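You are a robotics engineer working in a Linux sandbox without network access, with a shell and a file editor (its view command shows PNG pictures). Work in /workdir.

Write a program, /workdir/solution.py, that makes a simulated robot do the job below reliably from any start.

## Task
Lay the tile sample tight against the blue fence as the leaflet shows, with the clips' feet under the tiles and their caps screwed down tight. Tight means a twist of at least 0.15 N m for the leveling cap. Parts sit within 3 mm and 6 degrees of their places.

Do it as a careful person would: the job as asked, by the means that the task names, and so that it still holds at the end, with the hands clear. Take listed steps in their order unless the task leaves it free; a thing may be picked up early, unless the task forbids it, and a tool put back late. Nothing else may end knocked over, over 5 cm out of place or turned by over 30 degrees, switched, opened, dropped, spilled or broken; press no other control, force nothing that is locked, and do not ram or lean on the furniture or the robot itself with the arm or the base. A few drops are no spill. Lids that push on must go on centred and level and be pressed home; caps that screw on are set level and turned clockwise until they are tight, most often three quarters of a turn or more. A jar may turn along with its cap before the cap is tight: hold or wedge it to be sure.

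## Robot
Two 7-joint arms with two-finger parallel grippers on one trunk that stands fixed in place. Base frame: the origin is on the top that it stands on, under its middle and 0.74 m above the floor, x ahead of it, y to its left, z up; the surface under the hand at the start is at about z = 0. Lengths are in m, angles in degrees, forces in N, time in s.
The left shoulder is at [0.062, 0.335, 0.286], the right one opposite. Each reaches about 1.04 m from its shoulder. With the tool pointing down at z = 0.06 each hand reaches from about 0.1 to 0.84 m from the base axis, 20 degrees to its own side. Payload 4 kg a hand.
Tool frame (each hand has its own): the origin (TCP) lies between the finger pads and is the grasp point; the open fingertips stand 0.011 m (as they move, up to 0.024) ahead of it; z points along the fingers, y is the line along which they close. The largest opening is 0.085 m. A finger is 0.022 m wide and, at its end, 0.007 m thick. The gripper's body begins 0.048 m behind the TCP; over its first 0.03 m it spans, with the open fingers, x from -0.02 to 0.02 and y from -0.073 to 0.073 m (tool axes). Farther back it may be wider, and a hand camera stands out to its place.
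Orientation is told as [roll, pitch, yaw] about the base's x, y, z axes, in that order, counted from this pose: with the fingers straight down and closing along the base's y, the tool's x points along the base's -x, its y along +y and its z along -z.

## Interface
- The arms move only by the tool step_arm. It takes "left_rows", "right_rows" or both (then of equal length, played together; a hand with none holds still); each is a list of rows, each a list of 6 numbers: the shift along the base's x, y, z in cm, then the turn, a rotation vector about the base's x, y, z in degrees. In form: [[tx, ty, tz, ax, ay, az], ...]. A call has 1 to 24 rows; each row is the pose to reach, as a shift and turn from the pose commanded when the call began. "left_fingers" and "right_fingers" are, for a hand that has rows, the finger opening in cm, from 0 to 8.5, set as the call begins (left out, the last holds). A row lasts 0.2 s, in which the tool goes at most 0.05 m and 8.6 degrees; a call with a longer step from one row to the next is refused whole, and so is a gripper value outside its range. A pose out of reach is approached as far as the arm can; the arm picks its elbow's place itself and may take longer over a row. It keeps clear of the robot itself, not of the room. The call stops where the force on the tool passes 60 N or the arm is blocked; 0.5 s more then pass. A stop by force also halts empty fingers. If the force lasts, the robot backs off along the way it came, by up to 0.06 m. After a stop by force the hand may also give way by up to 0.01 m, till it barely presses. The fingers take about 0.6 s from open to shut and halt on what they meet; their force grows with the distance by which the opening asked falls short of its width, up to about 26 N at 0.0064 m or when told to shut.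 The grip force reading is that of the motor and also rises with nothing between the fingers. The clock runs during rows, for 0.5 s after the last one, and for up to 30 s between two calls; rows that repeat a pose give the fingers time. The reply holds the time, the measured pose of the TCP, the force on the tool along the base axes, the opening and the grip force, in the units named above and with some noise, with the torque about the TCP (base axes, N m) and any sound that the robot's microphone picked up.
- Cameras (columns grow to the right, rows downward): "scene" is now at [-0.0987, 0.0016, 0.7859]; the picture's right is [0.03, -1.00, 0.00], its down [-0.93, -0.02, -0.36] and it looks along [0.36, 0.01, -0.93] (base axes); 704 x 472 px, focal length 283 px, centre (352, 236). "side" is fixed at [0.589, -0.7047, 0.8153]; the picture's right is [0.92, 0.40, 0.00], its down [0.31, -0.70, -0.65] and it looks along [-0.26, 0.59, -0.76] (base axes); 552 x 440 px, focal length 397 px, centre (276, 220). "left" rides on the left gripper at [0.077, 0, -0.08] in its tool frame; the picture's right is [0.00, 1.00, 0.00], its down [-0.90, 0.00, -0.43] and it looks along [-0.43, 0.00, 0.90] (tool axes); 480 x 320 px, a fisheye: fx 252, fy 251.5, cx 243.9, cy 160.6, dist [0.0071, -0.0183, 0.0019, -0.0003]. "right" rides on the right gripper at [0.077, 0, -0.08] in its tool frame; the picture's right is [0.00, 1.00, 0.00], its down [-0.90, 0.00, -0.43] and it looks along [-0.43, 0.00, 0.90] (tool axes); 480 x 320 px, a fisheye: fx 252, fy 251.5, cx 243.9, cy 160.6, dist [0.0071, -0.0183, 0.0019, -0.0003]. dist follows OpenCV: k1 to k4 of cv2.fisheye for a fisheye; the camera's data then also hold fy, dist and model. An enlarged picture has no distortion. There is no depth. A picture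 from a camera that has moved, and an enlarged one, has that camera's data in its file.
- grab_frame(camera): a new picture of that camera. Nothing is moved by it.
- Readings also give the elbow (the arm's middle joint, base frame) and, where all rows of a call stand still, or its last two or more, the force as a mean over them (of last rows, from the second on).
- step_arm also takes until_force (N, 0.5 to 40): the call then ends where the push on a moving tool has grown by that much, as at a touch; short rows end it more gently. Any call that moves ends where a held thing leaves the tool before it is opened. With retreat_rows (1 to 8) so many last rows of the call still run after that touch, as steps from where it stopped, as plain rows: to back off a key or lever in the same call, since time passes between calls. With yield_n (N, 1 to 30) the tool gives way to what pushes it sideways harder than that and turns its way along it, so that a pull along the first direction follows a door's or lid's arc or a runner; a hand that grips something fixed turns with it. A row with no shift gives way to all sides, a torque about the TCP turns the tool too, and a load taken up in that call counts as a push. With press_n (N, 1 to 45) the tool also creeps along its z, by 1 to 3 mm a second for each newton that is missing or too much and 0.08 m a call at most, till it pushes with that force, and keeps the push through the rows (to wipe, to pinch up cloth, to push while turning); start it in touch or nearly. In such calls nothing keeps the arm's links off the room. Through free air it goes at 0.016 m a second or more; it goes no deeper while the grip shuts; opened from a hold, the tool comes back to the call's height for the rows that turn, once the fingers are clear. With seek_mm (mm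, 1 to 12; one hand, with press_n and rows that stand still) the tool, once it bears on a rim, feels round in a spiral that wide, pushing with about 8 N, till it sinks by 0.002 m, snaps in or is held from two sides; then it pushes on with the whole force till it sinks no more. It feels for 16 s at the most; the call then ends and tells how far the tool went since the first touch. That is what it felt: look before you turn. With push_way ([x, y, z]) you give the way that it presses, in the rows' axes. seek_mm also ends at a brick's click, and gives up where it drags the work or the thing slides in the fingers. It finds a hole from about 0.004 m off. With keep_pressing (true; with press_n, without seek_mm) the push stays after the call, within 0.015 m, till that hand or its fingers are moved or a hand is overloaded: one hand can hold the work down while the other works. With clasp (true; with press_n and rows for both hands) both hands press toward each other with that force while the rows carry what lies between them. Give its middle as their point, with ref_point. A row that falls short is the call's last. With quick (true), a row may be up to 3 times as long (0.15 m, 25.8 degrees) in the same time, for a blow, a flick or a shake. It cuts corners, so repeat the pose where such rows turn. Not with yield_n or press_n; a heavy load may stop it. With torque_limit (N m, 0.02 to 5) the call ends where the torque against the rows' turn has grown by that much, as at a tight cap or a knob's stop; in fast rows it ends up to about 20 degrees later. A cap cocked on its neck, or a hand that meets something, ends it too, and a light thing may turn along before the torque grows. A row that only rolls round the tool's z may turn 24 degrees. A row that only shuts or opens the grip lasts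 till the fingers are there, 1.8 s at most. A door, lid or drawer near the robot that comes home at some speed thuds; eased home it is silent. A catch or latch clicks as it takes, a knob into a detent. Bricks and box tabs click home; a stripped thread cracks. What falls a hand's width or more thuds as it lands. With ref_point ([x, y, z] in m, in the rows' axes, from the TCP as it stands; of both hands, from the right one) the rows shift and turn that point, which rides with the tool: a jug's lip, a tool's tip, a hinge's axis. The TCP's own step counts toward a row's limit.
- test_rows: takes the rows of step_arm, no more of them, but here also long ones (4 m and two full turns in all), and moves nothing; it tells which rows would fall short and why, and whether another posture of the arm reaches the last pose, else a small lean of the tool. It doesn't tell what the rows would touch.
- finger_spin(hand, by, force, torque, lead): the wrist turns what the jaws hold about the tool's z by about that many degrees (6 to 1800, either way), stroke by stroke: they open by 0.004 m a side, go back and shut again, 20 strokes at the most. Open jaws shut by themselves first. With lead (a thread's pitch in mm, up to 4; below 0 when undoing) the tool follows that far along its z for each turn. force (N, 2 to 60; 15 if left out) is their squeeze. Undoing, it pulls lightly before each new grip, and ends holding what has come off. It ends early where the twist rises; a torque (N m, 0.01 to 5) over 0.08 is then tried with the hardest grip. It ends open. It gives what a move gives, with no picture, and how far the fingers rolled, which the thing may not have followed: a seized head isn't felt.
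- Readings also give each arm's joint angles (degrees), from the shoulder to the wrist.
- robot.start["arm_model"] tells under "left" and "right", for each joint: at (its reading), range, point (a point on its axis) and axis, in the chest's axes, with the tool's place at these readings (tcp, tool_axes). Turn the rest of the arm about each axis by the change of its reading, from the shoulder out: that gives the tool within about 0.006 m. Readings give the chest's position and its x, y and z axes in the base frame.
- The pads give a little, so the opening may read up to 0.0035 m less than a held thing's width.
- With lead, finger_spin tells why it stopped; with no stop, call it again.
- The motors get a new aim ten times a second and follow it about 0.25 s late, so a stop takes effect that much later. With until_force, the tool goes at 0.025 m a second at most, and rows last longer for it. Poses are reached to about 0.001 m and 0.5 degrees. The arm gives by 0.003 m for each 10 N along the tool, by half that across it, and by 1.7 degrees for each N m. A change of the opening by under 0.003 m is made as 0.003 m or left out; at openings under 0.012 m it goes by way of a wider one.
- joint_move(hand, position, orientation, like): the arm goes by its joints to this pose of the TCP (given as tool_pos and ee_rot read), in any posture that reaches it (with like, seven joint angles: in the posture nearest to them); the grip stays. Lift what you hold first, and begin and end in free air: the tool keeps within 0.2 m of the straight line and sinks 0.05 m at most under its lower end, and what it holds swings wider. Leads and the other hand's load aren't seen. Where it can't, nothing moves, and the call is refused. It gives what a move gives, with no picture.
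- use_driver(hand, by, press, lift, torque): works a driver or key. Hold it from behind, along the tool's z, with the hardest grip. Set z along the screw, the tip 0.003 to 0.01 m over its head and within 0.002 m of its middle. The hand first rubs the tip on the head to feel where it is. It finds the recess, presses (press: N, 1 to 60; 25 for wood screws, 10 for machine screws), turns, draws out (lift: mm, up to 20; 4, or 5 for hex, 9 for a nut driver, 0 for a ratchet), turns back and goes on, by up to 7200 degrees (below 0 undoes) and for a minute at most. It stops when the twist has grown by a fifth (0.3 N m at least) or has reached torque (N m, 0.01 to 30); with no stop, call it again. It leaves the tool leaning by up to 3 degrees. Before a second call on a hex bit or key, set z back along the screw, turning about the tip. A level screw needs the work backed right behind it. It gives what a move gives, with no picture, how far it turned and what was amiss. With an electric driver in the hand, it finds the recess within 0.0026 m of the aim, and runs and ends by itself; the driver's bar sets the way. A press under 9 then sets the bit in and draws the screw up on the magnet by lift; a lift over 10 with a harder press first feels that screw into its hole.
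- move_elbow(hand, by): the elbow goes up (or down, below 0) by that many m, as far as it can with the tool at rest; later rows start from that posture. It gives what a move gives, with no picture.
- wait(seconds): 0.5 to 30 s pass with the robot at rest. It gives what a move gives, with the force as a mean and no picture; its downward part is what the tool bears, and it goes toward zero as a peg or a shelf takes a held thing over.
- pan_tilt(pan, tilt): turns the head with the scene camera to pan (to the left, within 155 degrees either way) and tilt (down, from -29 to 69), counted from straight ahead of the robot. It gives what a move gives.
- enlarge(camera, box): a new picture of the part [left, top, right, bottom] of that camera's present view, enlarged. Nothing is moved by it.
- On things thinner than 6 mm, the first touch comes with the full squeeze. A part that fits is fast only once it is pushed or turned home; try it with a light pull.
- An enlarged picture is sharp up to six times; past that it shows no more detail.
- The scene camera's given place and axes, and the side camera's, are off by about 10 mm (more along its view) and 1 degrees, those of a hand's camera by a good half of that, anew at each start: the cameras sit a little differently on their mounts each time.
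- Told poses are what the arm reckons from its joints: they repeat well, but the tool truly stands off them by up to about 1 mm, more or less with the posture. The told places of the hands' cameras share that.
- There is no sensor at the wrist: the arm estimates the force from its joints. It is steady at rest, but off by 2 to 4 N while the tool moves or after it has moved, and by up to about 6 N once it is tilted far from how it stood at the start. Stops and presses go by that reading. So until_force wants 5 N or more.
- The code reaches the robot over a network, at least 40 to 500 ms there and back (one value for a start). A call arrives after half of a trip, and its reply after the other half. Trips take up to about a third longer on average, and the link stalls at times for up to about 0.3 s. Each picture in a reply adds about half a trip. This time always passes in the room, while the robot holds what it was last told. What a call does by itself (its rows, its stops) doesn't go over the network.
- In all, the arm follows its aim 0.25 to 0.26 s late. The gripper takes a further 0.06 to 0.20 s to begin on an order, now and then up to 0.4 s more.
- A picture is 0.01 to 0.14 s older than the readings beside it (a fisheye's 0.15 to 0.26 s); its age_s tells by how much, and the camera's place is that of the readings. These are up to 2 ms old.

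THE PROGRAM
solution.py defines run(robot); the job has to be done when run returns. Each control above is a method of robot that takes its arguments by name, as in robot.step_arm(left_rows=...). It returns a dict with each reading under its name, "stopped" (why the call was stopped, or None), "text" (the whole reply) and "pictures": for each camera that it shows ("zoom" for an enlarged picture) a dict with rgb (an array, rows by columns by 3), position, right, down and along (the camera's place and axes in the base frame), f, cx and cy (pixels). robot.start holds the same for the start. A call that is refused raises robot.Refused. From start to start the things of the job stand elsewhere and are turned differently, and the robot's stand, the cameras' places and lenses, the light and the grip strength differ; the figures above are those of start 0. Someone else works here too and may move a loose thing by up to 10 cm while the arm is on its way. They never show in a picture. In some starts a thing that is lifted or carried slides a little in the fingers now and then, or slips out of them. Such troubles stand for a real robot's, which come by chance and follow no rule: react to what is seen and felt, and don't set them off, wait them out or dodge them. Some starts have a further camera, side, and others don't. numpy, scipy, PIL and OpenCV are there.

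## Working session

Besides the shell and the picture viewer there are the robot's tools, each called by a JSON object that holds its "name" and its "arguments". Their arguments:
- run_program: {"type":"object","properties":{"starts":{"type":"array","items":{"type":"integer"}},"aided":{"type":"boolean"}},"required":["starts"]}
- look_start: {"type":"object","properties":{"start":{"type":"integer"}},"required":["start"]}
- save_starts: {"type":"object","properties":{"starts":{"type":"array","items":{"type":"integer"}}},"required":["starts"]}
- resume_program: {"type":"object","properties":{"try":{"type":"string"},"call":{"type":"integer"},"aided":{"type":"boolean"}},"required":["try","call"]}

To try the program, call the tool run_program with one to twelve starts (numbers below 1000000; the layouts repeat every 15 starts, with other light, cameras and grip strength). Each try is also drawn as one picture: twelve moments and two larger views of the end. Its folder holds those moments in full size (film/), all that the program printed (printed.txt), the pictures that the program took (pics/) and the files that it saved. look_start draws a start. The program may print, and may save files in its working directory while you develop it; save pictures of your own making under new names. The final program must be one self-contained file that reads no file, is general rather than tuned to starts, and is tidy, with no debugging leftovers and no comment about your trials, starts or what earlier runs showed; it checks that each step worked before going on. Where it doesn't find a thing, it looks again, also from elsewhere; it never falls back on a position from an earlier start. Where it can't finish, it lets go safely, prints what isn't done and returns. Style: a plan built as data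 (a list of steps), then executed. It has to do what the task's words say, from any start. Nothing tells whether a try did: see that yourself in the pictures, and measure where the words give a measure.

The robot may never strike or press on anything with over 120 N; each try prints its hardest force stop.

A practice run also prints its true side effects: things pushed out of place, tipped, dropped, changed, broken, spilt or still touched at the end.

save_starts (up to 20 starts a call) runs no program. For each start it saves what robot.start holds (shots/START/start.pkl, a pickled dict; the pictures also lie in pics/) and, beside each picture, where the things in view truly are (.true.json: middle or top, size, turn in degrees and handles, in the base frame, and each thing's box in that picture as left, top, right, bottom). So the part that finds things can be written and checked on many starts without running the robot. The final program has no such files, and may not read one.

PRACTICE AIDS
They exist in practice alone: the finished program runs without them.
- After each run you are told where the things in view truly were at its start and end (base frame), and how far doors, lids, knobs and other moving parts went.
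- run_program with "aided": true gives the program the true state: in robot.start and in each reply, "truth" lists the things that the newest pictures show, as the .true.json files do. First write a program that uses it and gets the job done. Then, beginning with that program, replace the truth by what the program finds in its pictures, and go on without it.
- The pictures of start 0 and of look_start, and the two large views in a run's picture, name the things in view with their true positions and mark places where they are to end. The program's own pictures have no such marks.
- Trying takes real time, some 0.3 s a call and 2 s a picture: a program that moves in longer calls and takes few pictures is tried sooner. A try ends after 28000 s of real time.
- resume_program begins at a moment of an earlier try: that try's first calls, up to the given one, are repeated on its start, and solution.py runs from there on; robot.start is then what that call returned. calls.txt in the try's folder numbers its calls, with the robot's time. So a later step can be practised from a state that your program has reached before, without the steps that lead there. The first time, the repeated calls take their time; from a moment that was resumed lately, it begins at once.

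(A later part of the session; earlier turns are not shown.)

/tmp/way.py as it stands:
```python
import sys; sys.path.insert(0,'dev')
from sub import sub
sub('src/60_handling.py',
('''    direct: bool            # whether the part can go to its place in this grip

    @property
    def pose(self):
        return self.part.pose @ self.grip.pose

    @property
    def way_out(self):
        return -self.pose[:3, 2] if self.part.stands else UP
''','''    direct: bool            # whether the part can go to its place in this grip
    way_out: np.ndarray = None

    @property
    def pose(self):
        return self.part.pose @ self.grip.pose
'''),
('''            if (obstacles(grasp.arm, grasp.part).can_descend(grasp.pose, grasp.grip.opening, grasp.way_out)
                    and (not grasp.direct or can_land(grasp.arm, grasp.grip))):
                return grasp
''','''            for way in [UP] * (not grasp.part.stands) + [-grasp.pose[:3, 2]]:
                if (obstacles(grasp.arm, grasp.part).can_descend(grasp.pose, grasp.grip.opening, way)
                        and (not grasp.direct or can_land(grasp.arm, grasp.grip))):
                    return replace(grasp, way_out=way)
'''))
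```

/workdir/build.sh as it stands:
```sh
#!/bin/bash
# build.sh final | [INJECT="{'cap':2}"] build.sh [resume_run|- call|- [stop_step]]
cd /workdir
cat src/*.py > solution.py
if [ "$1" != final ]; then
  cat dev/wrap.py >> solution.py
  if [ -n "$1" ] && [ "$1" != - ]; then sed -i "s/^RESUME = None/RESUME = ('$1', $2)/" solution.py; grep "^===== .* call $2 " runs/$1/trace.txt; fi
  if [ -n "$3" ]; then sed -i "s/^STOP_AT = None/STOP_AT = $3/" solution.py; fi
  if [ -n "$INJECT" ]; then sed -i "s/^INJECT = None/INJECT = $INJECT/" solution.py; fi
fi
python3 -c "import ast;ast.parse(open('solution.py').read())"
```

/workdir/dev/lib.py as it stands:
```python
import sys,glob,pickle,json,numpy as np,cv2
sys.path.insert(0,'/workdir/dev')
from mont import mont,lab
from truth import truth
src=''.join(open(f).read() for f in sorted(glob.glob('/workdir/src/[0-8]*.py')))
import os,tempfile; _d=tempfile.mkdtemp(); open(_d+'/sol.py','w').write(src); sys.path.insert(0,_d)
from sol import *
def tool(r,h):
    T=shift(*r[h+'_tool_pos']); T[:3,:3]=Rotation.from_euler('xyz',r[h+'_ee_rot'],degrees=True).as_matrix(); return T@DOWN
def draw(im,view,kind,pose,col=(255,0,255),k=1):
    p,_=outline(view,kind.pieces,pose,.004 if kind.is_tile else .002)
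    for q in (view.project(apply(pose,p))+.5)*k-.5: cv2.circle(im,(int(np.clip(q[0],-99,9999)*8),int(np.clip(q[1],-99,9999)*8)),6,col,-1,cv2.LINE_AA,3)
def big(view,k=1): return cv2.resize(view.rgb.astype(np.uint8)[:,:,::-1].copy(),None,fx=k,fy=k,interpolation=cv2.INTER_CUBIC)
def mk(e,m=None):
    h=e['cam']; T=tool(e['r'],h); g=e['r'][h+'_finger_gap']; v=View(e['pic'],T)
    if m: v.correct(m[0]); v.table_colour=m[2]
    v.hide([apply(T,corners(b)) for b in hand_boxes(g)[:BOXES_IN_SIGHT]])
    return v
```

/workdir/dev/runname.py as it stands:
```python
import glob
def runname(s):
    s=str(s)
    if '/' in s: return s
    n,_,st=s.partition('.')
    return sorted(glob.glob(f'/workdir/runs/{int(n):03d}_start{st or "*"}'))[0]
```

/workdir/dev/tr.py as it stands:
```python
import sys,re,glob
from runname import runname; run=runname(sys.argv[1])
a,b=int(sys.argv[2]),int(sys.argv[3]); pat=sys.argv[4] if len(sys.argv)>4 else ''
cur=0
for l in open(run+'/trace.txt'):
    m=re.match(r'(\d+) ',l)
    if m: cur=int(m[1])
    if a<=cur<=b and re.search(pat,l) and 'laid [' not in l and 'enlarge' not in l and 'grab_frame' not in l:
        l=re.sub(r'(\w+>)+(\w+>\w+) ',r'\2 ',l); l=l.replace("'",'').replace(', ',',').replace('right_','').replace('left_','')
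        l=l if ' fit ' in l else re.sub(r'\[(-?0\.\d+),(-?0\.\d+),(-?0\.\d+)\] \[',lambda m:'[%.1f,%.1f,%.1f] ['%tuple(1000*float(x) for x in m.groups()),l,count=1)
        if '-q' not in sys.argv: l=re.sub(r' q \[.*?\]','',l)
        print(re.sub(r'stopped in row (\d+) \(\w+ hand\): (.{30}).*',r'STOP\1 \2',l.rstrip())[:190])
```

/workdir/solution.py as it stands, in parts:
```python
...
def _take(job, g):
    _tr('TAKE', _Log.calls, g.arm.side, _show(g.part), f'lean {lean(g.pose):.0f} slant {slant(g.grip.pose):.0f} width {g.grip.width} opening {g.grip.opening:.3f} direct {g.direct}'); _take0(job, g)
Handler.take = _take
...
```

```bash
cd /workdir && cp src/60_handling.py /tmp/60_way.py && cp /tmp/60_skew.py src/60_handling.py && python3 /tmp/way.py && cp src/60_handling.py /tmp/60_both.py; (python3 dev/cover.py runs/055_start69/state_412.pkl 40 > /tmp/c1.txt &  python3 dev/cover.py runs/055_start66/state_801.pkl 40 > /tmp/c2.txt; wait); cat /tmp/c1.txt /tmp/c2.txt
```

```text
clip 40 bad 3 [[-12, 0], [-4, 1], [31, 19]] 55
cap 40 bad 1 [[29, -10]] 108
clip 40 bad 0 [] 46
cap 40 bad 0 [] 91
```

```bash
cd /workdir && ./build.sh 055_start69 412 8
```

```text
===== step 7 slide clip 2 under the cream tile call 412 t 665 real 609
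```

{"name": "resume_program", "arguments": {"try": "055_start69", "call": 412, "aided": true}}

```text
start 69: the program ran to its end; ended at 780 s after 70 calls; force stops 0; side effects: none; picture: runs/057_start69/film.png
truly, at the start (base frame, m): short green floor tile middle [0.213, 0.308, 0.005], turned 60.0 degrees; short green floor tile middle [0.127, 0.454, 0.005], turned 161.0 degrees; short green floor tile middle [0.314, 0.296, 0.005], turned -89.0 degrees; short green floor tile middle [0.266, 0.484, 0.005], turned -74.0 degrees; long cream floor tile middle [0.45, 0.415, 0.005], turned -63.0 degrees; leveling clip middle [0.196, -0.152, 0.023], turned 94.0 degrees; leveling clip middle [0.065, -0.204, 0.023], turned 27.0 degrees; leveling clip middle [0.125, -0.152, 0.023], turned -176.0 degrees; leveling clip middle [0.16, -0.331, 0.023], turned 44.0 degrees; leveling cap middle [0.363, -0.208, 0.014], turned -60.0 degrees; leveling cap middle [0.254, -0.193, 0.014], turned 168.0 degrees; leveling cap middle [0.375, -0.332, 0.014], turned 30.0 degrees; leveling cap middle [0.433, -0.425, 0.014], turned -165.0 degrees; tile leaflet middle [0.57, -0.031, 0.133], turned -77.0 degrees
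truly, at the end (base frame, m): short green floor tile middle [0.213, 0.308, 0.005], turned 60.0 degrees; short green floor tile middle [0.127, 0.454, 0.005], turned 161.0 degrees; short green floor tile middle [0.363, -0.012, 0.02], turned 90.0 degrees; short green floor tile middle [0.363, 0.113, 0.02], turned 90.0 degrees; long cream floor tile middle [0.311, 0.05, 0.02], turned 90.0 degrees; leveling clip middle [0.283, -0.013, 0.035], turned 90.0 degrees; leveling clip middle [0.337, -0.012, 0.035], turned 90.0 degrees; leveling clip middle [0.337, 0.113, 0.035], turned -90.0 degrees; leveling clip middle [0.283, 0.112, 0.035], turned 90.0 degrees; leveling cap middle [0.363, -0.208, 0.014], turned -60.0 degrees; leveling cap middle [0.254, -0.193, 0.014], turned 168.0 degrees; leveling cap middle [0.375, -0.332, 0.014], turned 30.0 degrees; leveling cap middle [0.433, -0.425, 0.014], turned -165.0 degrees; tile leaflet middle [0.57, -0.031, 0.133], turned -77.0 degrees
calls 482 sim 779.8 real 103 MB 187
```

```bash
cd /workdir && ./build.sh 055_start66 801 14
```

```text
===== step 13 put on cap 4 and run it down call 801 t 1229 real 1231
```

{"name": "resume_program", "arguments": {"try": "055_start66", "call": 801, "aided": true}}

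```text
start 66: the program ran to its end; ended at 1391 s after 102 calls; force stops 0; side effects: none; picture: runs/058_start66/film.png
truly, at the start (base frame, m): short green floor tile middle [0.309, 0.423, 0.005], turned 91.0 degrees; short green floor tile middle [0.484, 0.527, 0.005], turned -137.0 degrees; short green floor tile middle [0.615, 0.372, 0.005], turned -113.0 degrees; short green floor tile middle [0.672, 0.613, 0.005], turned 121.0 degrees; long cream floor tile middle [0.75, 0.344, 0.005], turned 37.0 degrees; leveling clip middle [0.179, 0.072, 0.023], turned -55.0 degrees; leveling clip middle [0.054, 0.076, 0.023], turned 109.0 degrees; leveling clip middle [0.103, -0.156, 0.023], turned -82.0 degrees; leveling clip middle [0.086, -0.084, 0.023], turned 139.0 degrees; leveling cap middle [0.298, -0.012, 0.014], turned -173.0 degrees; leveling cap middle [0.277, -0.165, 0.014], turned -141.0 degrees; leveling cap middle [0.266, -0.082, 0.014], turned -75.0 degrees; leveling cap middle [0.023, -0.224, 0.014], turned 27.0 degrees; tile leaflet middle [0.603, -0.053, 0.133], turned -141.0 degrees
truly, at the end (base frame, m): short green floor tile middle [0.314, 0.163, 0.02], turned 45.0 degrees; short green floor tile middle [0.402, 0.252, 0.02], turned -135.0 degrees; short green floor tile middle [0.39, 0.088, 0.02], turned -135.0 degrees; short green floor tile middle [0.478, 0.177, 0.02], turned -135.0 degrees; long cream floor tile middle [0.396, 0.169, 0.02], turned 45.0 degrees; leveling clip middle [0.459, 0.195, 0.035], turned 45.0 degrees; leveling clip middle [0.333, 0.144, 0.035], turned -138.0 degrees; leveling clip middle [0.37, 0.106, 0.035], turned 45.0 degrees; leveling clip middle [0.421, 0.232, 0.035], turned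 -135.0 degrees; leveling cap middle [0.459, 0.195, 0.043], turned -175.0 degrees; leveling cap middle [0.333, 0.144, 0.043], turned 116.0 degrees; leveling cap middle [0.37, 0.106, 0.043], turned -47.0 degrees; leveling cap middle [0.421, 0.232, 0.041], turned -52.0 degrees; tile leaflet middle [0.603, -0.053, 0.133], turned -141.0 degrees; shirt leaflet middle [0.609, -0.819, 0.133], turned 135.0 degrees
calls 903 sim 1390.4 real 180 MB 185
```

```bash
cd /workdir && INJECT="{'clip':1,'cap':1}" ./build.sh - - 14 && sed -i 's/grip.drawback + 20 + abs(angle), angle)/grip.drawback - 20 - abs(angle) \/ 30 * (int(part.middle[0] * 1e4) % 2 * 2 - 1), angle)/; s/ opening {g.grip.opening:.3f} direct/ swing {g.grip.swing} opening {g.grip.opening:.3f} direct/' solution.py && grep -c "drawback - 20" solution.py
```

```text
1
```

{"name": "run_program", "arguments": {"starts": [72,73], "aided": true}}

```text
start 72: the program ran to its end; ended at 1839 s after 1108 calls; force stops 0; side effects: none; picture: runs/059_start72/film.png
truly, at the start (base frame, m): short green floor tile middle [0.209, 0.285, 0.005], turned 142.0 degrees; short green floor tile middle [0.102, 0.5, 0.005], turned 46.0 degrees; short green floor tile middle [0.321, 0.305, 0.005], turned -86.0 degrees; short green floor tile middle [0.251, 0.479, 0.005], turned -102.0 degrees; long cream floor tile middle [0.457, 0.412, 0.005], turned -84.0 degrees; leveling clip middle [0.213, -0.147, 0.023], turned -82.0 degrees; leveling clip middle [0.138, -0.226, 0.023], turned 65.0 degrees; leveling clip middle [0.158, -0.325, 0.023], turned -53.0 degrees; leveling clip middle [0.117, -0.451, 0.023], turned -102.0 degrees; leveling cap middle [0.343, -0.219, 0.014], turned 53.0 degrees; leveling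 cap middle [0.409, -0.279, 0.014], turned -111.0 degrees; leveling cap middle [0.31, -0.335, 0.014], turned -50.0 degrees; leveling cap middle [0.475, -0.34, 0.014], turned -18.0 degrees; tile leaflet middle [0.59, 0.052, 0.133], turned -96.0 degrees
truly, at the end (base frame, m): short green floor tile middle [0.256, 0.113, 0.02], turned -90.0 degrees; short green floor tile middle [0.257, -0.012, 0.02], turned -90.0 degrees; short green floor tile middle [0.363, -0.012, 0.02], turned 90.0 degrees; short green floor tile middle [0.363, 0.113, 0.02], turned 90.0 degrees; long cream floor tile middle [0.311, 0.05, 0.02], turned 90.0 degrees; leveling clip middle [0.337, 0.112, 0.035], turned -90.0 degrees; leveling clip middle [0.337, -0.012, 0.035], turned 90.0 degrees; leveling clip middle [0.284, 0.112, 0.035], turned -90.0 degrees; leveling clip middle [0.284, -0.012, 0.035], turned -93.0 degrees; leveling cap middle [0.337, 0.112, 0.041], turned 40.0 degrees; leveling cap middle [0.337, -0.012, 0.041], turned 80.0 degrees; leveling cap middle [0.284, -0.012, 0.041], turned -119.0 degrees; leveling cap middle [0.284, 0.112, 0.041], turned -68.0 degrees; tile leaflet middle [0.59, 0.052, 0.133], turned -96.0 degrees
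[227] Setback in "slide clip 1 under the cream tile": the clip slipped out of the fingers.
[343] Setback in "slide clip 2 under the cream tile": the clip slipped out of the fingers.
[400] Setback in "slide clip 2 under the cream tile": the clip slipped out of the fingers.
[583] Setback in "put on cap 1 and run it down": the cap slipped out of the fingers.
[701] Setback in "put on cap 2 and run it down": the cap slipped out of the fingers.
[786] Setback in "put on cap 3 and run it down": the cap slipped out of the fingers.
[905] Setback in "put on cap 3 and run it down": the cap slipped out of the fingers.
[926] Setback in "put on cap 3 and run it down": the cap isn't between the fingers as it should be.
[928] Setback in "lay green tile 1 of the first row": the right arm fell short of its pose.
calls 1108 sim 1838.3 real 1820 MB 252

start 73: the program ran to its end; ended at 2027 s after 1241 calls; force stops 0; side effects: none; picture: runs/059_start73/film.png
truly, at the start (base frame, m): short green floor tile middle [0.46, 0.461, 0.005], turned -159.0 degrees; short green floor tile middle [0.549, 0.615, 0.005], turned 57.0 degrees; short green floor tile middle [0.593, 0.339, 0.005], turned -137.0 degrees; short green floor tile middle [0.685, 0.571, 0.005], turned 80.0 degrees; long cream floor tile middle [0.671, 0.304, 0.005], turned -133.0 degrees; leveling clip middle [0.158, -0.008, 0.023], turned 162.0 degrees; leveling clip middle [0.023, 0.168, 0.023], turned -65.0 degrees; leveling clip middle [0.135, -0.13, 0.023], turned 10.0 degrees; leveling clip middle [-0.066, -0.086, 0.023], turned 127.0 degrees; leveling cap middle [0.171, 0.107, 0.014], turned -27.0 degrees; leveling cap middle [0.257, 0.028, 0.014], turned -50.0 degrees; leveling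 cap middle [0.278, -0.108, 0.014], turned -16.0 degrees; leveling cap middle [0.181, -0.261, 0.014], turned -3.0 degrees; tile leaflet middle [0.575, -0.021, 0.133], turned -130.0 degrees
truly, at the end (base frame, m): short green floor tile middle [0.39, 0.088, 0.02], turned -135.0 degrees; short green floor tile middle [0.314, 0.163, 0.02], turned 45.0 degrees; short green floor tile middle [0.404, 0.251, 0.02], turned 45.0 degrees; short green floor tile middle [0.478, 0.176, 0.02], turned 45.0 degrees; long cream floor tile middle [0.397, 0.169, 0.02], turned -135.0 degrees; leveling clip middle [0.371, 0.106, 0.035], turned -135.0 degrees; leveling clip middle [0.459, 0.194, 0.035], turned 45.0 degrees; leveling clip middle [0.422, 0.232, 0.035], turned 45.0 degrees; leveling clip middle [0.333, 0.144, 0.035], turned 42.0 degrees; leveling cap middle [0.371, 0.106, 0.041], turned 82.0 degrees; leveling cap middle [0.459, 0.194, 0.041], turned -103.0 degrees; leveling cap middle [0.333, 0.144, 0.041], turned -47.0 degrees; leveling cap middle [0.422, 0.232, 0.041], turned 99.0 degrees; tile leaflet middle [0.576, -0.021, 0.133], turned -130.0 degrees; shirt leaflet middle [0.609, -0.819, 0.133], turned 135.0 degrees
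[144] Setback in "slide clip 1 under the first row": the clip slipped out of the fingers.
[168] Setback in "slide clip 1 under the first row": the clip isn't between the fingers as it should be.
[262] Setback in "slide clip 2 under the first row": the clip slipped out of the fingers.
[425] Setback in "slide clip 1 under the cream tile": the clip slipped out of the fingers.
[524] Setback in "slide clip 2 under the cream tile": the clip slipped out of the fingers.
[689] Setback in "put on cap 1 and run it down": the cap slipped out of the fingers.
[727] Setback in "put on cap 1 and run it down": the cap isn't between the fingers as it should be.
[751] Setback in "lay green tile 1 of the first row": the cap isn't between the fingers as it should be.
[902] Setback in "put on cap 2 and run it down": the cap slipped out of the fingers.
[1085] Setback in "put on cap 4 and run it down": the cap slipped out of the fingers.
calls 1241 sim 2027.0 real 2037 MB 278
```

```bash
cd /workdir && for r in 72 73; do echo == $r; grep -nE "^TAKE.*swing -?[13]|^EXAMINED|askew|===== recover" runs/059_start$r/trace.txt | cut -c1-220; done; python3 dev/tr.py 59.72 915 935 | cut -c1-330
```

```text
== 72
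230:===== recover call 227 t 344 real 319
239:EXAMINED 236 clip [0.166, 0.069, 0.02] [('cl', [0.164, 0.075, 0.008], 98)] [] truth ([0.164, 0.075, 0.008], 98)
241:TAKE 238 left ('cl', [0.157, 0.103, 0.008], 98) lean 11 slant 88 width 0.0023 swing -18 opening 0.030 direct False
265:EXAMINED 260 clip [0.329, 0.315, 0.02] [('cl', [0.322, 0.32, 0.008], 98)] [] truth ([0.321, 0.321, 0.008], 98)
267:TAKE 262 left ('cl', [0.29, 0.344, 0.008], 98) lean 48 slant 53 width 0.0097 swing 18 opening 0.038 direct False
297:EXAMINED 292 clip [0.6, 0.357, 0.02] [('cl', [0.6, 0.359, 0.023])] [] truth ([0.6, 0.36, 0.023], 0)
366:===== recover call 343 t 548 real 511
380:EXAMINED 359 clip [0.283, -0.147, 0.02] [('cl', [0.284, -0.152, 0.007], 99)] [] truth ([0.284, -0.151, 0.008], 98)
382:TAKE 361 right ('cl', [0.284, -0.152, 0.007], 99) lean 40 slant 67 width 0.0097 swing 36 opening 0.038 direct False
411:EXAMINED 390 clip [0.598, -0.281, 0.02] [('cl', [0.6, -0.283, 0.023])] [] truth ([0.6, -0.283, 0.023], 0)
425:===== recover call 400 t 640 real 597
445:EXAMINED 424 clip [0.625, -0.304, 0.02] [('cl', [0.633, -0.301, 0.008], 101)] [] truth ([0.632, -0.301, 0.008], 98)
447:TAKE 426 right ('cl', [0.633, -0.301, 0.008], 101) lean 0 slant 101 width 0.0097 swing 18 opening 0.038 direct False
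469:EXAMINED 446 clip [0.491, -0.434, 0.02] [('cl', [0.482, -0.439, 0.008], 98)] [] truth ([0.481, -0.439, 0.008], 98)
471:TAKE 448 right ('cl', [0.445, -0.459, 0.008], 98) lean 48 slant 53 width 0.0097 swing 18 opening 0.038 direct False
503:EXAMINED 480 clip [0.6, -0.438, 0.02] [('cl', [0.599, -0.441, 0.023])] [] truth ([0.599, -0.44, 0.023], 0)
618:===== recover call 583 t 940 real 892
631:EXAMINED 599 cap [0.272, 0.044, 0.02] [('ca', [0.277, 0.043, 0.04], 100)] [] truth ([0.277, 0.044, 0.04], 100)
633:TAKE 601 left ('ca', [0.277, 0.043, 0.04], 100) lean 40 slant 62 width 0.0263 swing -18 opening 0.054 direct False
661:EXAMINED 629 cap [0.597, 0.519, 0.02] [('ca', [0.599, 0.516, 0.014])] [] truth ([0.598, 0.517, 0.014], 0)
761:===== recover call 701 t 1145 real 1100
784:EXAMINED 728 cap [0.506, -0.37, 0.02] [('ca', [0.505, -0.368, 0.015], 100)] [] truth ([0.505, -0.368, 0.015], 100)
852:===== recover call 786 t 1298 real 1255
867:EXAMINED 803 cap [0.133, -0.257, 0.02] [('ca', [0.131, -0.259, 0.015], 101)] [] truth ([0.131, -0.26, 0.015], 100)
869:TAKE 805 right ('ca', [0.505, -0.368, 0.015], 100) lean 40 slant 62 width 0.0263 swing -18 opening 0.054 direct False
900:EXAMINED 836 cap [0.599, -0.4, 0.02] [('ca', [0.6, -0.403, 0.014])] [] truth ([0.6, -0.402, 0.014], 0)
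902:TAKE 838 right ('ca', [0.131, -0.259, 0.015], 101) lean 40 slant 63 width 0.0263 swing 18 opening 0.054 direct False
931:EXAMINED 867 cap [0.6, -0.32, 0.02] [('ca', [0.6, -0.317, 0.014])] [] truth ([0.6, -0.317, 0.014], 0)
989:===== recover call 905 t 1474 real 1425
1002:EXAMINED 920 cap [0.5, -0.186, 0.02] [('ca', [0.505, -0.188, 0.015], 100)] [] truth ([0.504, -0.187, 0.015], 100)
1004:TAKE 922 right ('ca', [0.505, -0.188, 0.015], 100) lean 16 slant 115 width 0.0352 swing 18 opening 0.063 direct False
1011:===== recover call 926 t 1505 real 1453
1015:===== recover call 928 t 1508 real 1456
1029:EXAMINED 944 cap [0.495, -0.182, 0.02] [('ca', [0.496, -0.183, 0.015], 100)] [] truth ([0.495, -0.183, 0.015], 100)
1032:TAKE 947 right ('ca', [0.496, -0.183, 0.015], 100) lean 16 slant 115 width 0.0352 swing 18 opening 0.063 direct False
1058:EXAMINED 973 cap [0.403, -0.147, 0.02] [('ca', [0.403, -0.146, 0.015], 101)] [] truth ([0.403, -0.146, 0.015], 100)
1060:TAKE 975 right ('ca', [0.403, -0.146, 0.015], 101) lean 40 slant 63 width 0.0263 swing 18 opening 0.054 direct False
1089:EXAMINED 1004 cap [0.592, -0.248, 0.02] [('ca', [0.594, -0.251, 0.014])] [] truth ([0.593, -0.25, 0.014], 0)
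== 73
138:===== recover call 144 t 230 real 212
151:EXAMINED 159 clip [0.197, 0.135, 0.02] [('cl', [0.194, 0.142, 0.008], 98)] [] truth ([0.194, 0.142, 0.008], 98)
155:TAKE 164 right ('cl', [0.194, 0.142, 0.008], 98) lean 32 slant 123 width 0.0097 swing -36 opening 0.038 direct False
162:===== recover call 168 t 273 real 252
179:EXAMINED 187 clip [0.185, 0.133, 0.02] [('cl', [0.188, 0.139, 0.007], 99)] [] truth ([0.188, 0.139, 0.008], 98)
182:TAKE 190 right ('cl', [0.188, 0.139, 0.007], 99) lean 40 slant 61 width 0.0097 swing -18 opening 0.038 direct False
211:EXAMINED 219 clip [0.204, 0.202, 0.02] [('cl', [0.201, 0.2, 0.023])] [] truth ([0.201, 0.2, 0.023], 0)
267:===== recover call 262 t 412 real 383
278:EXAMINED 276 clip [0.348, 0.164, 0.02] [('cl', [0.355, 0.161, 0.023], 98)] [] truth ([0.355, 0.161, 0.023], 98)
280:TAKE 278 right ('cl', [0.355, 0.161, 0.023], 98) lean 40 slant 66 width 0.0097 swing -36 opening 0.038 direct False
313:EXAMINED 310 clip [0.129, 0.034, 0.02] [('cl', [0.132, 0.029, 0.008], 98)] [] truth ([0.132, 0.029, 0.008], 98)
315:TAKE 312 right ('cl', [0.132, 0.029, 0.008], 98) lean 48 slant 53 width 0.0097 swing 18 opening 0.038 direct False
346:EXAMINED 343 clip [0.159, 0.161, 0.02] [('cl', [0.162, 0.159, 0.023])] [] truth ([0.162, 0.159, 0.023], 0)
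444:===== recover call 425 t 679 real 632
456:EXAMINED 440 clip [0.397, 0.265, 0.02] [('cl', [0.404, 0.262, 0.023], 97)] [] truth ([0.404, 0.262, 0.023], 97)
458:TAKE 442 left ('cl', [0.404, 0.262, 0.023], 97) lean 40 slant 65 width 0.0097 swing -36 opening 0.038 direct False
492:EXAMINED 475 clip [0.597, 0.239, 0.02] [('cl', [0.599, 0.241, 0.023])] [] truth ([0.599, 0.241, 0.023], 0)
560:===== recover call 524 t 822 real 773
574:EXAMINED 540 clip [0.137, 0.291, 0.02] [('cl', [0.137, 0.295, 0.008], 97)] [] truth ([0.136, 0.295, 0.008], 98)
577:TAKE 543 left ('cl', [0.137, 0.295, 0.008], 97) lean 48 slant 59 width 0.0097 swing 36 opening 0.038 direct False
611:EXAMINED 576 clip [0.598, 0.239, 0.02] [('cl', [0.6, 0.241, 0.023])] [] truth ([0.6, 0.241, 0.023], 0)
749:===== recover call 689 t 1074 real 1032
762:EXAMINED 705 clip [0.55, 0.134, 0.02] [] [] truth ([0.459, 0.194, 0.035], 0)
776:EXAMINED 720 cap [0.535, 0.118, 0.02] [('ca', [0.54, 0.111, 0.016], 100)] [] truth ([0.54, 0.111, 0.016], 101)
779:TAKE 723 left ('ca', [0.54, 0.111, 0.016], 100) lean 19 slant 101 width 0.028 swing -36 opening 0.056 direct False
786:===== recover call 727 t 1150 real 1098
801:EXAMINED 744 cap [0.537, 0.115, 0.02] [('ca', [0.54, 0.11, 0.016], 102)] [] truth ([0.54, 0.11, 0.016], 101)
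804:TAKE 747 left ('ca', [0.54, 0.11, 0.016], 102) lean 20 slant 101 width 0.028 swing -36 opening 0.056 direct False
811:===== recover call 751 t 1192 real 1137
827:EXAMINED 769 cap [0.536, 0.114, 0.02] [('ca', [0.54, 0.109, 0.016], 100)] [] truth ([0.54, 0.109, 0.015], 100)
830:TAKE 772 left ('ca', [0.54, 0.109, 0.016], 100) lean 19 slant 95 width 0.028 swing -18 opening 0.056 direct False
858:EXAMINED 800 cap [0.597, 0.267, 0.02] [('ca', [0.596, 0.266, 0.015], 101)] [] truth ([0.596, 0.265, 0.015], 100)
861:TAKE 803 left ('ca', [0.596, 0.266, 0.015], 101) lean 32 slant 70 width 0.0263 swing -18 opening 0.054 direct False
889:EXAMINED 831 cap [0.598, 0.246, 0.02] [('ca', [0.6, 0.248, 0.014])] [] truth ([0.6, 0.248, 0.014], 0)
989:===== recover call 902 t 1437 real 1394
1146:EXAMINED 1034 cap [0.441, -0.001, 0.02] [('ca', [0.44, -0.003, 0.015], 99)] [] truth ([0.441, -0.003, 0.015], 100)
1148:TAKE 1036 right ('ca', [0.44, -0.003, 0.015], 99) lean 40 slant 61 width 0.0263 swing -18 opening 0.054 direct False
1183:EXAMINED 1071 cap [0.281, 0.001, 0.02] [('ca', [0.279, 0.0, 0.014])] [] truth ([0.279, 0.0, 0.014], 0)
1201:===== recover call 1085 t 1766 real 1753
1264:EXAMINED 1136 cap [0.106, 0.05, 0.02] [('ca', [0.107, 0.05, 0.014], 178)] [] truth ([0.11, 0.051, 0.017], 165)
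1267:TAKE 1139 left ('ca', [0.107, 0.05, 0.014], 178) lean 40 slant 140 width 0.0352 swing -18 opening 0.063 direct False
1296:EXAMINED 1168 cap [0.29, -0.069, 0.02] [('ca', [0.29, -0.07, 0.015], 100)] [] truth ([0.289, -0.07, 0.015], 100)
1300:TAKE 1172 left ('ca', [0.29, -0.07, 0.015], 100) lean 40 slant 62 width 0.0263 swing 18 opening 0.054 direct False
1327:EXAMINED 1199 cap [0.599, 0.402, 0.02] [('ca', [0.599, 0.399, 0.014])] [] truth ([0.599, 0.398, 0.014], 0)
916 1489s R travel>follow 16 {fingers: 7.0} [477.5,-274.6,109.7] [0.1,-0.1,-180.0] F [0.9,-2.6,0.8] Tz 0.02 g 0.0699
919 1494s R travel>follow 21 {fingers: 7.0} [460.1,-267.7,109.6] [-0.1,0.1,-40.1] F [0.4,-0.6,-0.4] Tz -0.04 g 0.0696
EXAMINED 920 cap [500.0,-186.0,20.0] [(ca,[0.505,-0.188,0.015],100)] [] truth ([0.504,-0.187,0.015],100)
922 1500s R travel>follow 7 {fingers: 6.32} [505.1,-205.0,104.0] [0.1,16.0,-74.1] F [1.0,-0.6,1.1] Tz 0.09 g 0.0635
TAKE 922 right (ca,[0.505,-0.188,0.015],100) lean 16 slant 115 width 0.0352 swing 18 opening 0.063 direct False
923 1502s R take>follow 5 {fingers: 6.32} [505.7,-204.5,60.6] [0.1,16.0,-74.0] F [0.7,-0.2,-0.3] Tz 0.16 g 0.0635
    fit cap agree 0.88 sight 1.00 moved [0.1,0.6,0.0] [-0.0,-0.0,0.1] err [0.8,-0.2,0.2] yaw 79.9 tilt 80.2/100
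925 1504s R lower>bear 6 {until_force: 6.0} [505.7,-204.1,37.3] [0.1,16.0,-74.0] F [0.7,-0.4,0.4] Tz 0.24 g 0.0635
926 1505s R take>fingers 1 {fingers: 0} [505.9,-208.8,42.5] [0.0,15.9,-74.1] F [-2.2,-8.4,10.5] Tz 0.31 g 0.0104
PRINT 926 Setback in "put on cap 3 and run it down": the cap isnt between the fingers as it should be.
===== recover call 926 t 1505 real 1453
927 1507s R let_go>fingers 1 {fingers: 2.04} [505.8,-208.8,42.2] [0.1,16.0,-74.0] F [0.5,-0.6,-0.8] Tz 0.21 g 0.0203
928 1508s R glide>follow 4  [505.5,-203.7,93.0] [0.1,16.0,-74.0] F [0.5,-0.7,-0.6] Tz -0.09 g 0.0203
PRINT 928 Setback in "lay green tile 1 of the first row": the right arm fell short of its pose.
===== recover call 928 t 1508 real 1456
929 1509s R let_go>fingers 1 {fingers: 3.03} [505.5,-203.7,92.8] [0.1,16.0,-74.0] F [0.6,-0.8,-0.5] Tz -0.09 g 0.0304
930 1510s R glide>follow 2  [505.1,-203.8,97.3] [0.1,16.0,-74.0] F [-0.5,0.3,-1.2] Tz 0.0 g 0.0304
932 1512s R travel>follow 4 {fingers: 7.0} [511.4,-225.2,190.2] [0.2,-0.1,-80.2] F [2.1,-1.2,-0.6] Tz 0.07 g 0.0705
935 1515s R travel>follow 4 {fingers: 7.0} [491.6,-204.2,164.7] [0.0,-0.1,-99.8] F [1.3,-1.8,0.7] Tz 0.1 g 0.0705
```

```bash
cd /workdir && cp -r src /tmp/src_v9 && (timeout 560 python3 dev/fake.py "range(0,15,2)" > /tmp/f1.txt 2>&1 & timeout 560 python3 dev/fake.py "range(1,15,2)" > /tmp/f2.txt 2>&1; wait); cut -c1-200 /tmp/f1.txt /tmp/f2.txt | tail -50; ./build.sh final; python3 /tmp/lint.py; wc solution.py
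```

```text
   impossible row ['park', 'withdraw', 'rise', 'glide', 'follow'] right [ 11.   2.   0.  99.  -0.  80. 169.]
0 0 Rgr Rgr Rcl Rcl Lcr Lcl Lcl Lgr Lgr24 Rca Rca Rca Lca | sim 753 calls 397 jm 1 cpu 21
2 0 Lgr Lgr Lcl Lcl Lcr Lcl24 Rcl Lgr [lpush24,0.126] Lgr [lpush12,0.042] Lca Lca Lca Lca12 | sim 801 calls 410 jm 0 cpu 28
   impossible row ['park', 'withdraw', 'rise', 'glide', 'follow'] right [  -2.   13.    0.   92.   -0.   75. -178.]
   impossible row ['park', 'withdraw', 'follow'] right [  -2.   13.    0.   89.   -0.   78. -178.]
4 0 Rgr Lgr Rcl Rcl12 Lcr Lcl Rcl24 Rgr Lgr24 Rca Rca Rca Lca12 | sim 769 calls 405 jm 0 cpu 19
6 0 Lgr Lgr Lcl Lcl Lcr Lcl12 Rcl12 Lgr Lgr12 [lpush12,0.042] Lca Lca Lca Lca12 | sim 788 calls 402 jm 0 cpu 26
   impossible row ['park', 'withdraw', 'rise', 'glide', 'follow'] left [ -11.   22.    0.   78.    0.   79. -169.]
   impossible row ['park', 'withdraw', 'follow'] left [ -11.   22.    0.   76.   -0.   82. -169.]
8 0 Lgr Lgr12 Lcl Lcl Lcr [lpush12,0.029] Lcl12 Lcl12 Lgr24 Lgr24 Lca Lca Rca Rca | sim 745 calls 399 jm 0 cpu 19
10 0 Lgr Lgr Lcl Lcl Lcr Rcl Rcl24 Lgr Lgr [lpush12,0.042] Lca Lca Lca Lca24* Lca | sim 768 calls 410 jm 0 cpu 29
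12 0 Rgr Rgr Rcl12 Lcl Lcr Lcl12 Rcl24 Lgr12 [lpush12,0.042] Lgr24 Lca Rca Rca Rca12 | sim 764 calls 403 jm 0 cpu 18
14 0 Lgr Lgr12 Lcl Lcl Lcr [lpush12,0.029] Lcl12 Lcl Lgr24 Rgr34* Rgr Rca Lca Rca Rca | sim 774 calls 413 jm 0 cpu 22
1 0 Lgr Lgr12 Lcl Lcl Lcr [lpush12,0.029] Lcl12 Lcl44* Lcl Lgr12 Lgr34* Lgr Lca Lca Rca Rca | sim 785 calls 423 jm 0 cpu 27
3 0 Rgr Rgr12 [rpush12,0.022] Rcl Rcl12 Lcr Rcl12 Rcl24 Rgr12 Rgr* Lgr [lpush12,0.042] [lpush12,0.010] Rca Rca Rca Rca* Lca | sim 818 calls 433 jm 0 cpu 22
5 0 Rgr Rgr Rcl12 Rcl Lcr Lcl Lcl12 Lgr12 [lpush12,0.042] Lgr24 Lca Rca Rca Rca12 | sim 739 calls 395 jm 0 cpu 21
7 0 Lgr Lgr Lcl Lcl Lcr [lpush12,0.029] Lcl12 Lcl Lgr12 Lgr24 Lca Lca Rca Rca12 | sim 762 calls 402 jm 0 cpu 18
9 0 Rgr Rgr Rcl12 Rcl12 Lcr Lcl12 Lcl12 Lgr12 [lpush12,0.042] Lgr34* Lgr Lca Rca Rca Rca | sim 755 calls 407 jm 0 cpu 21
   impossible row ['park', 'withdraw', 'rise', 'glide', 'follow'] right [  9.  15.   0.  86.   0.  79. 171.]
   impossible row ['park', 'withdraw', 'follow'] right [  9.  15.   0.  86.   0.  79. 171.]
11 0 Rgr Lgr Lcl Lcl Lcr Rcl Rcl12 Rgr Lgr24 Lca Rca Rca Rca | sim 748 calls 399 jm 0 cpu 21
13 0 Lgr Lgr Lcl Lcl Lcr Lcl12 Rcl Lgr Lgr [lpush12,0.042] Lca Lca Lca12 Lca | sim 773 calls 399 jm 0 cpu 24
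unused ['_']
long [] 2497
  2496  14840 123533 solution.py
```

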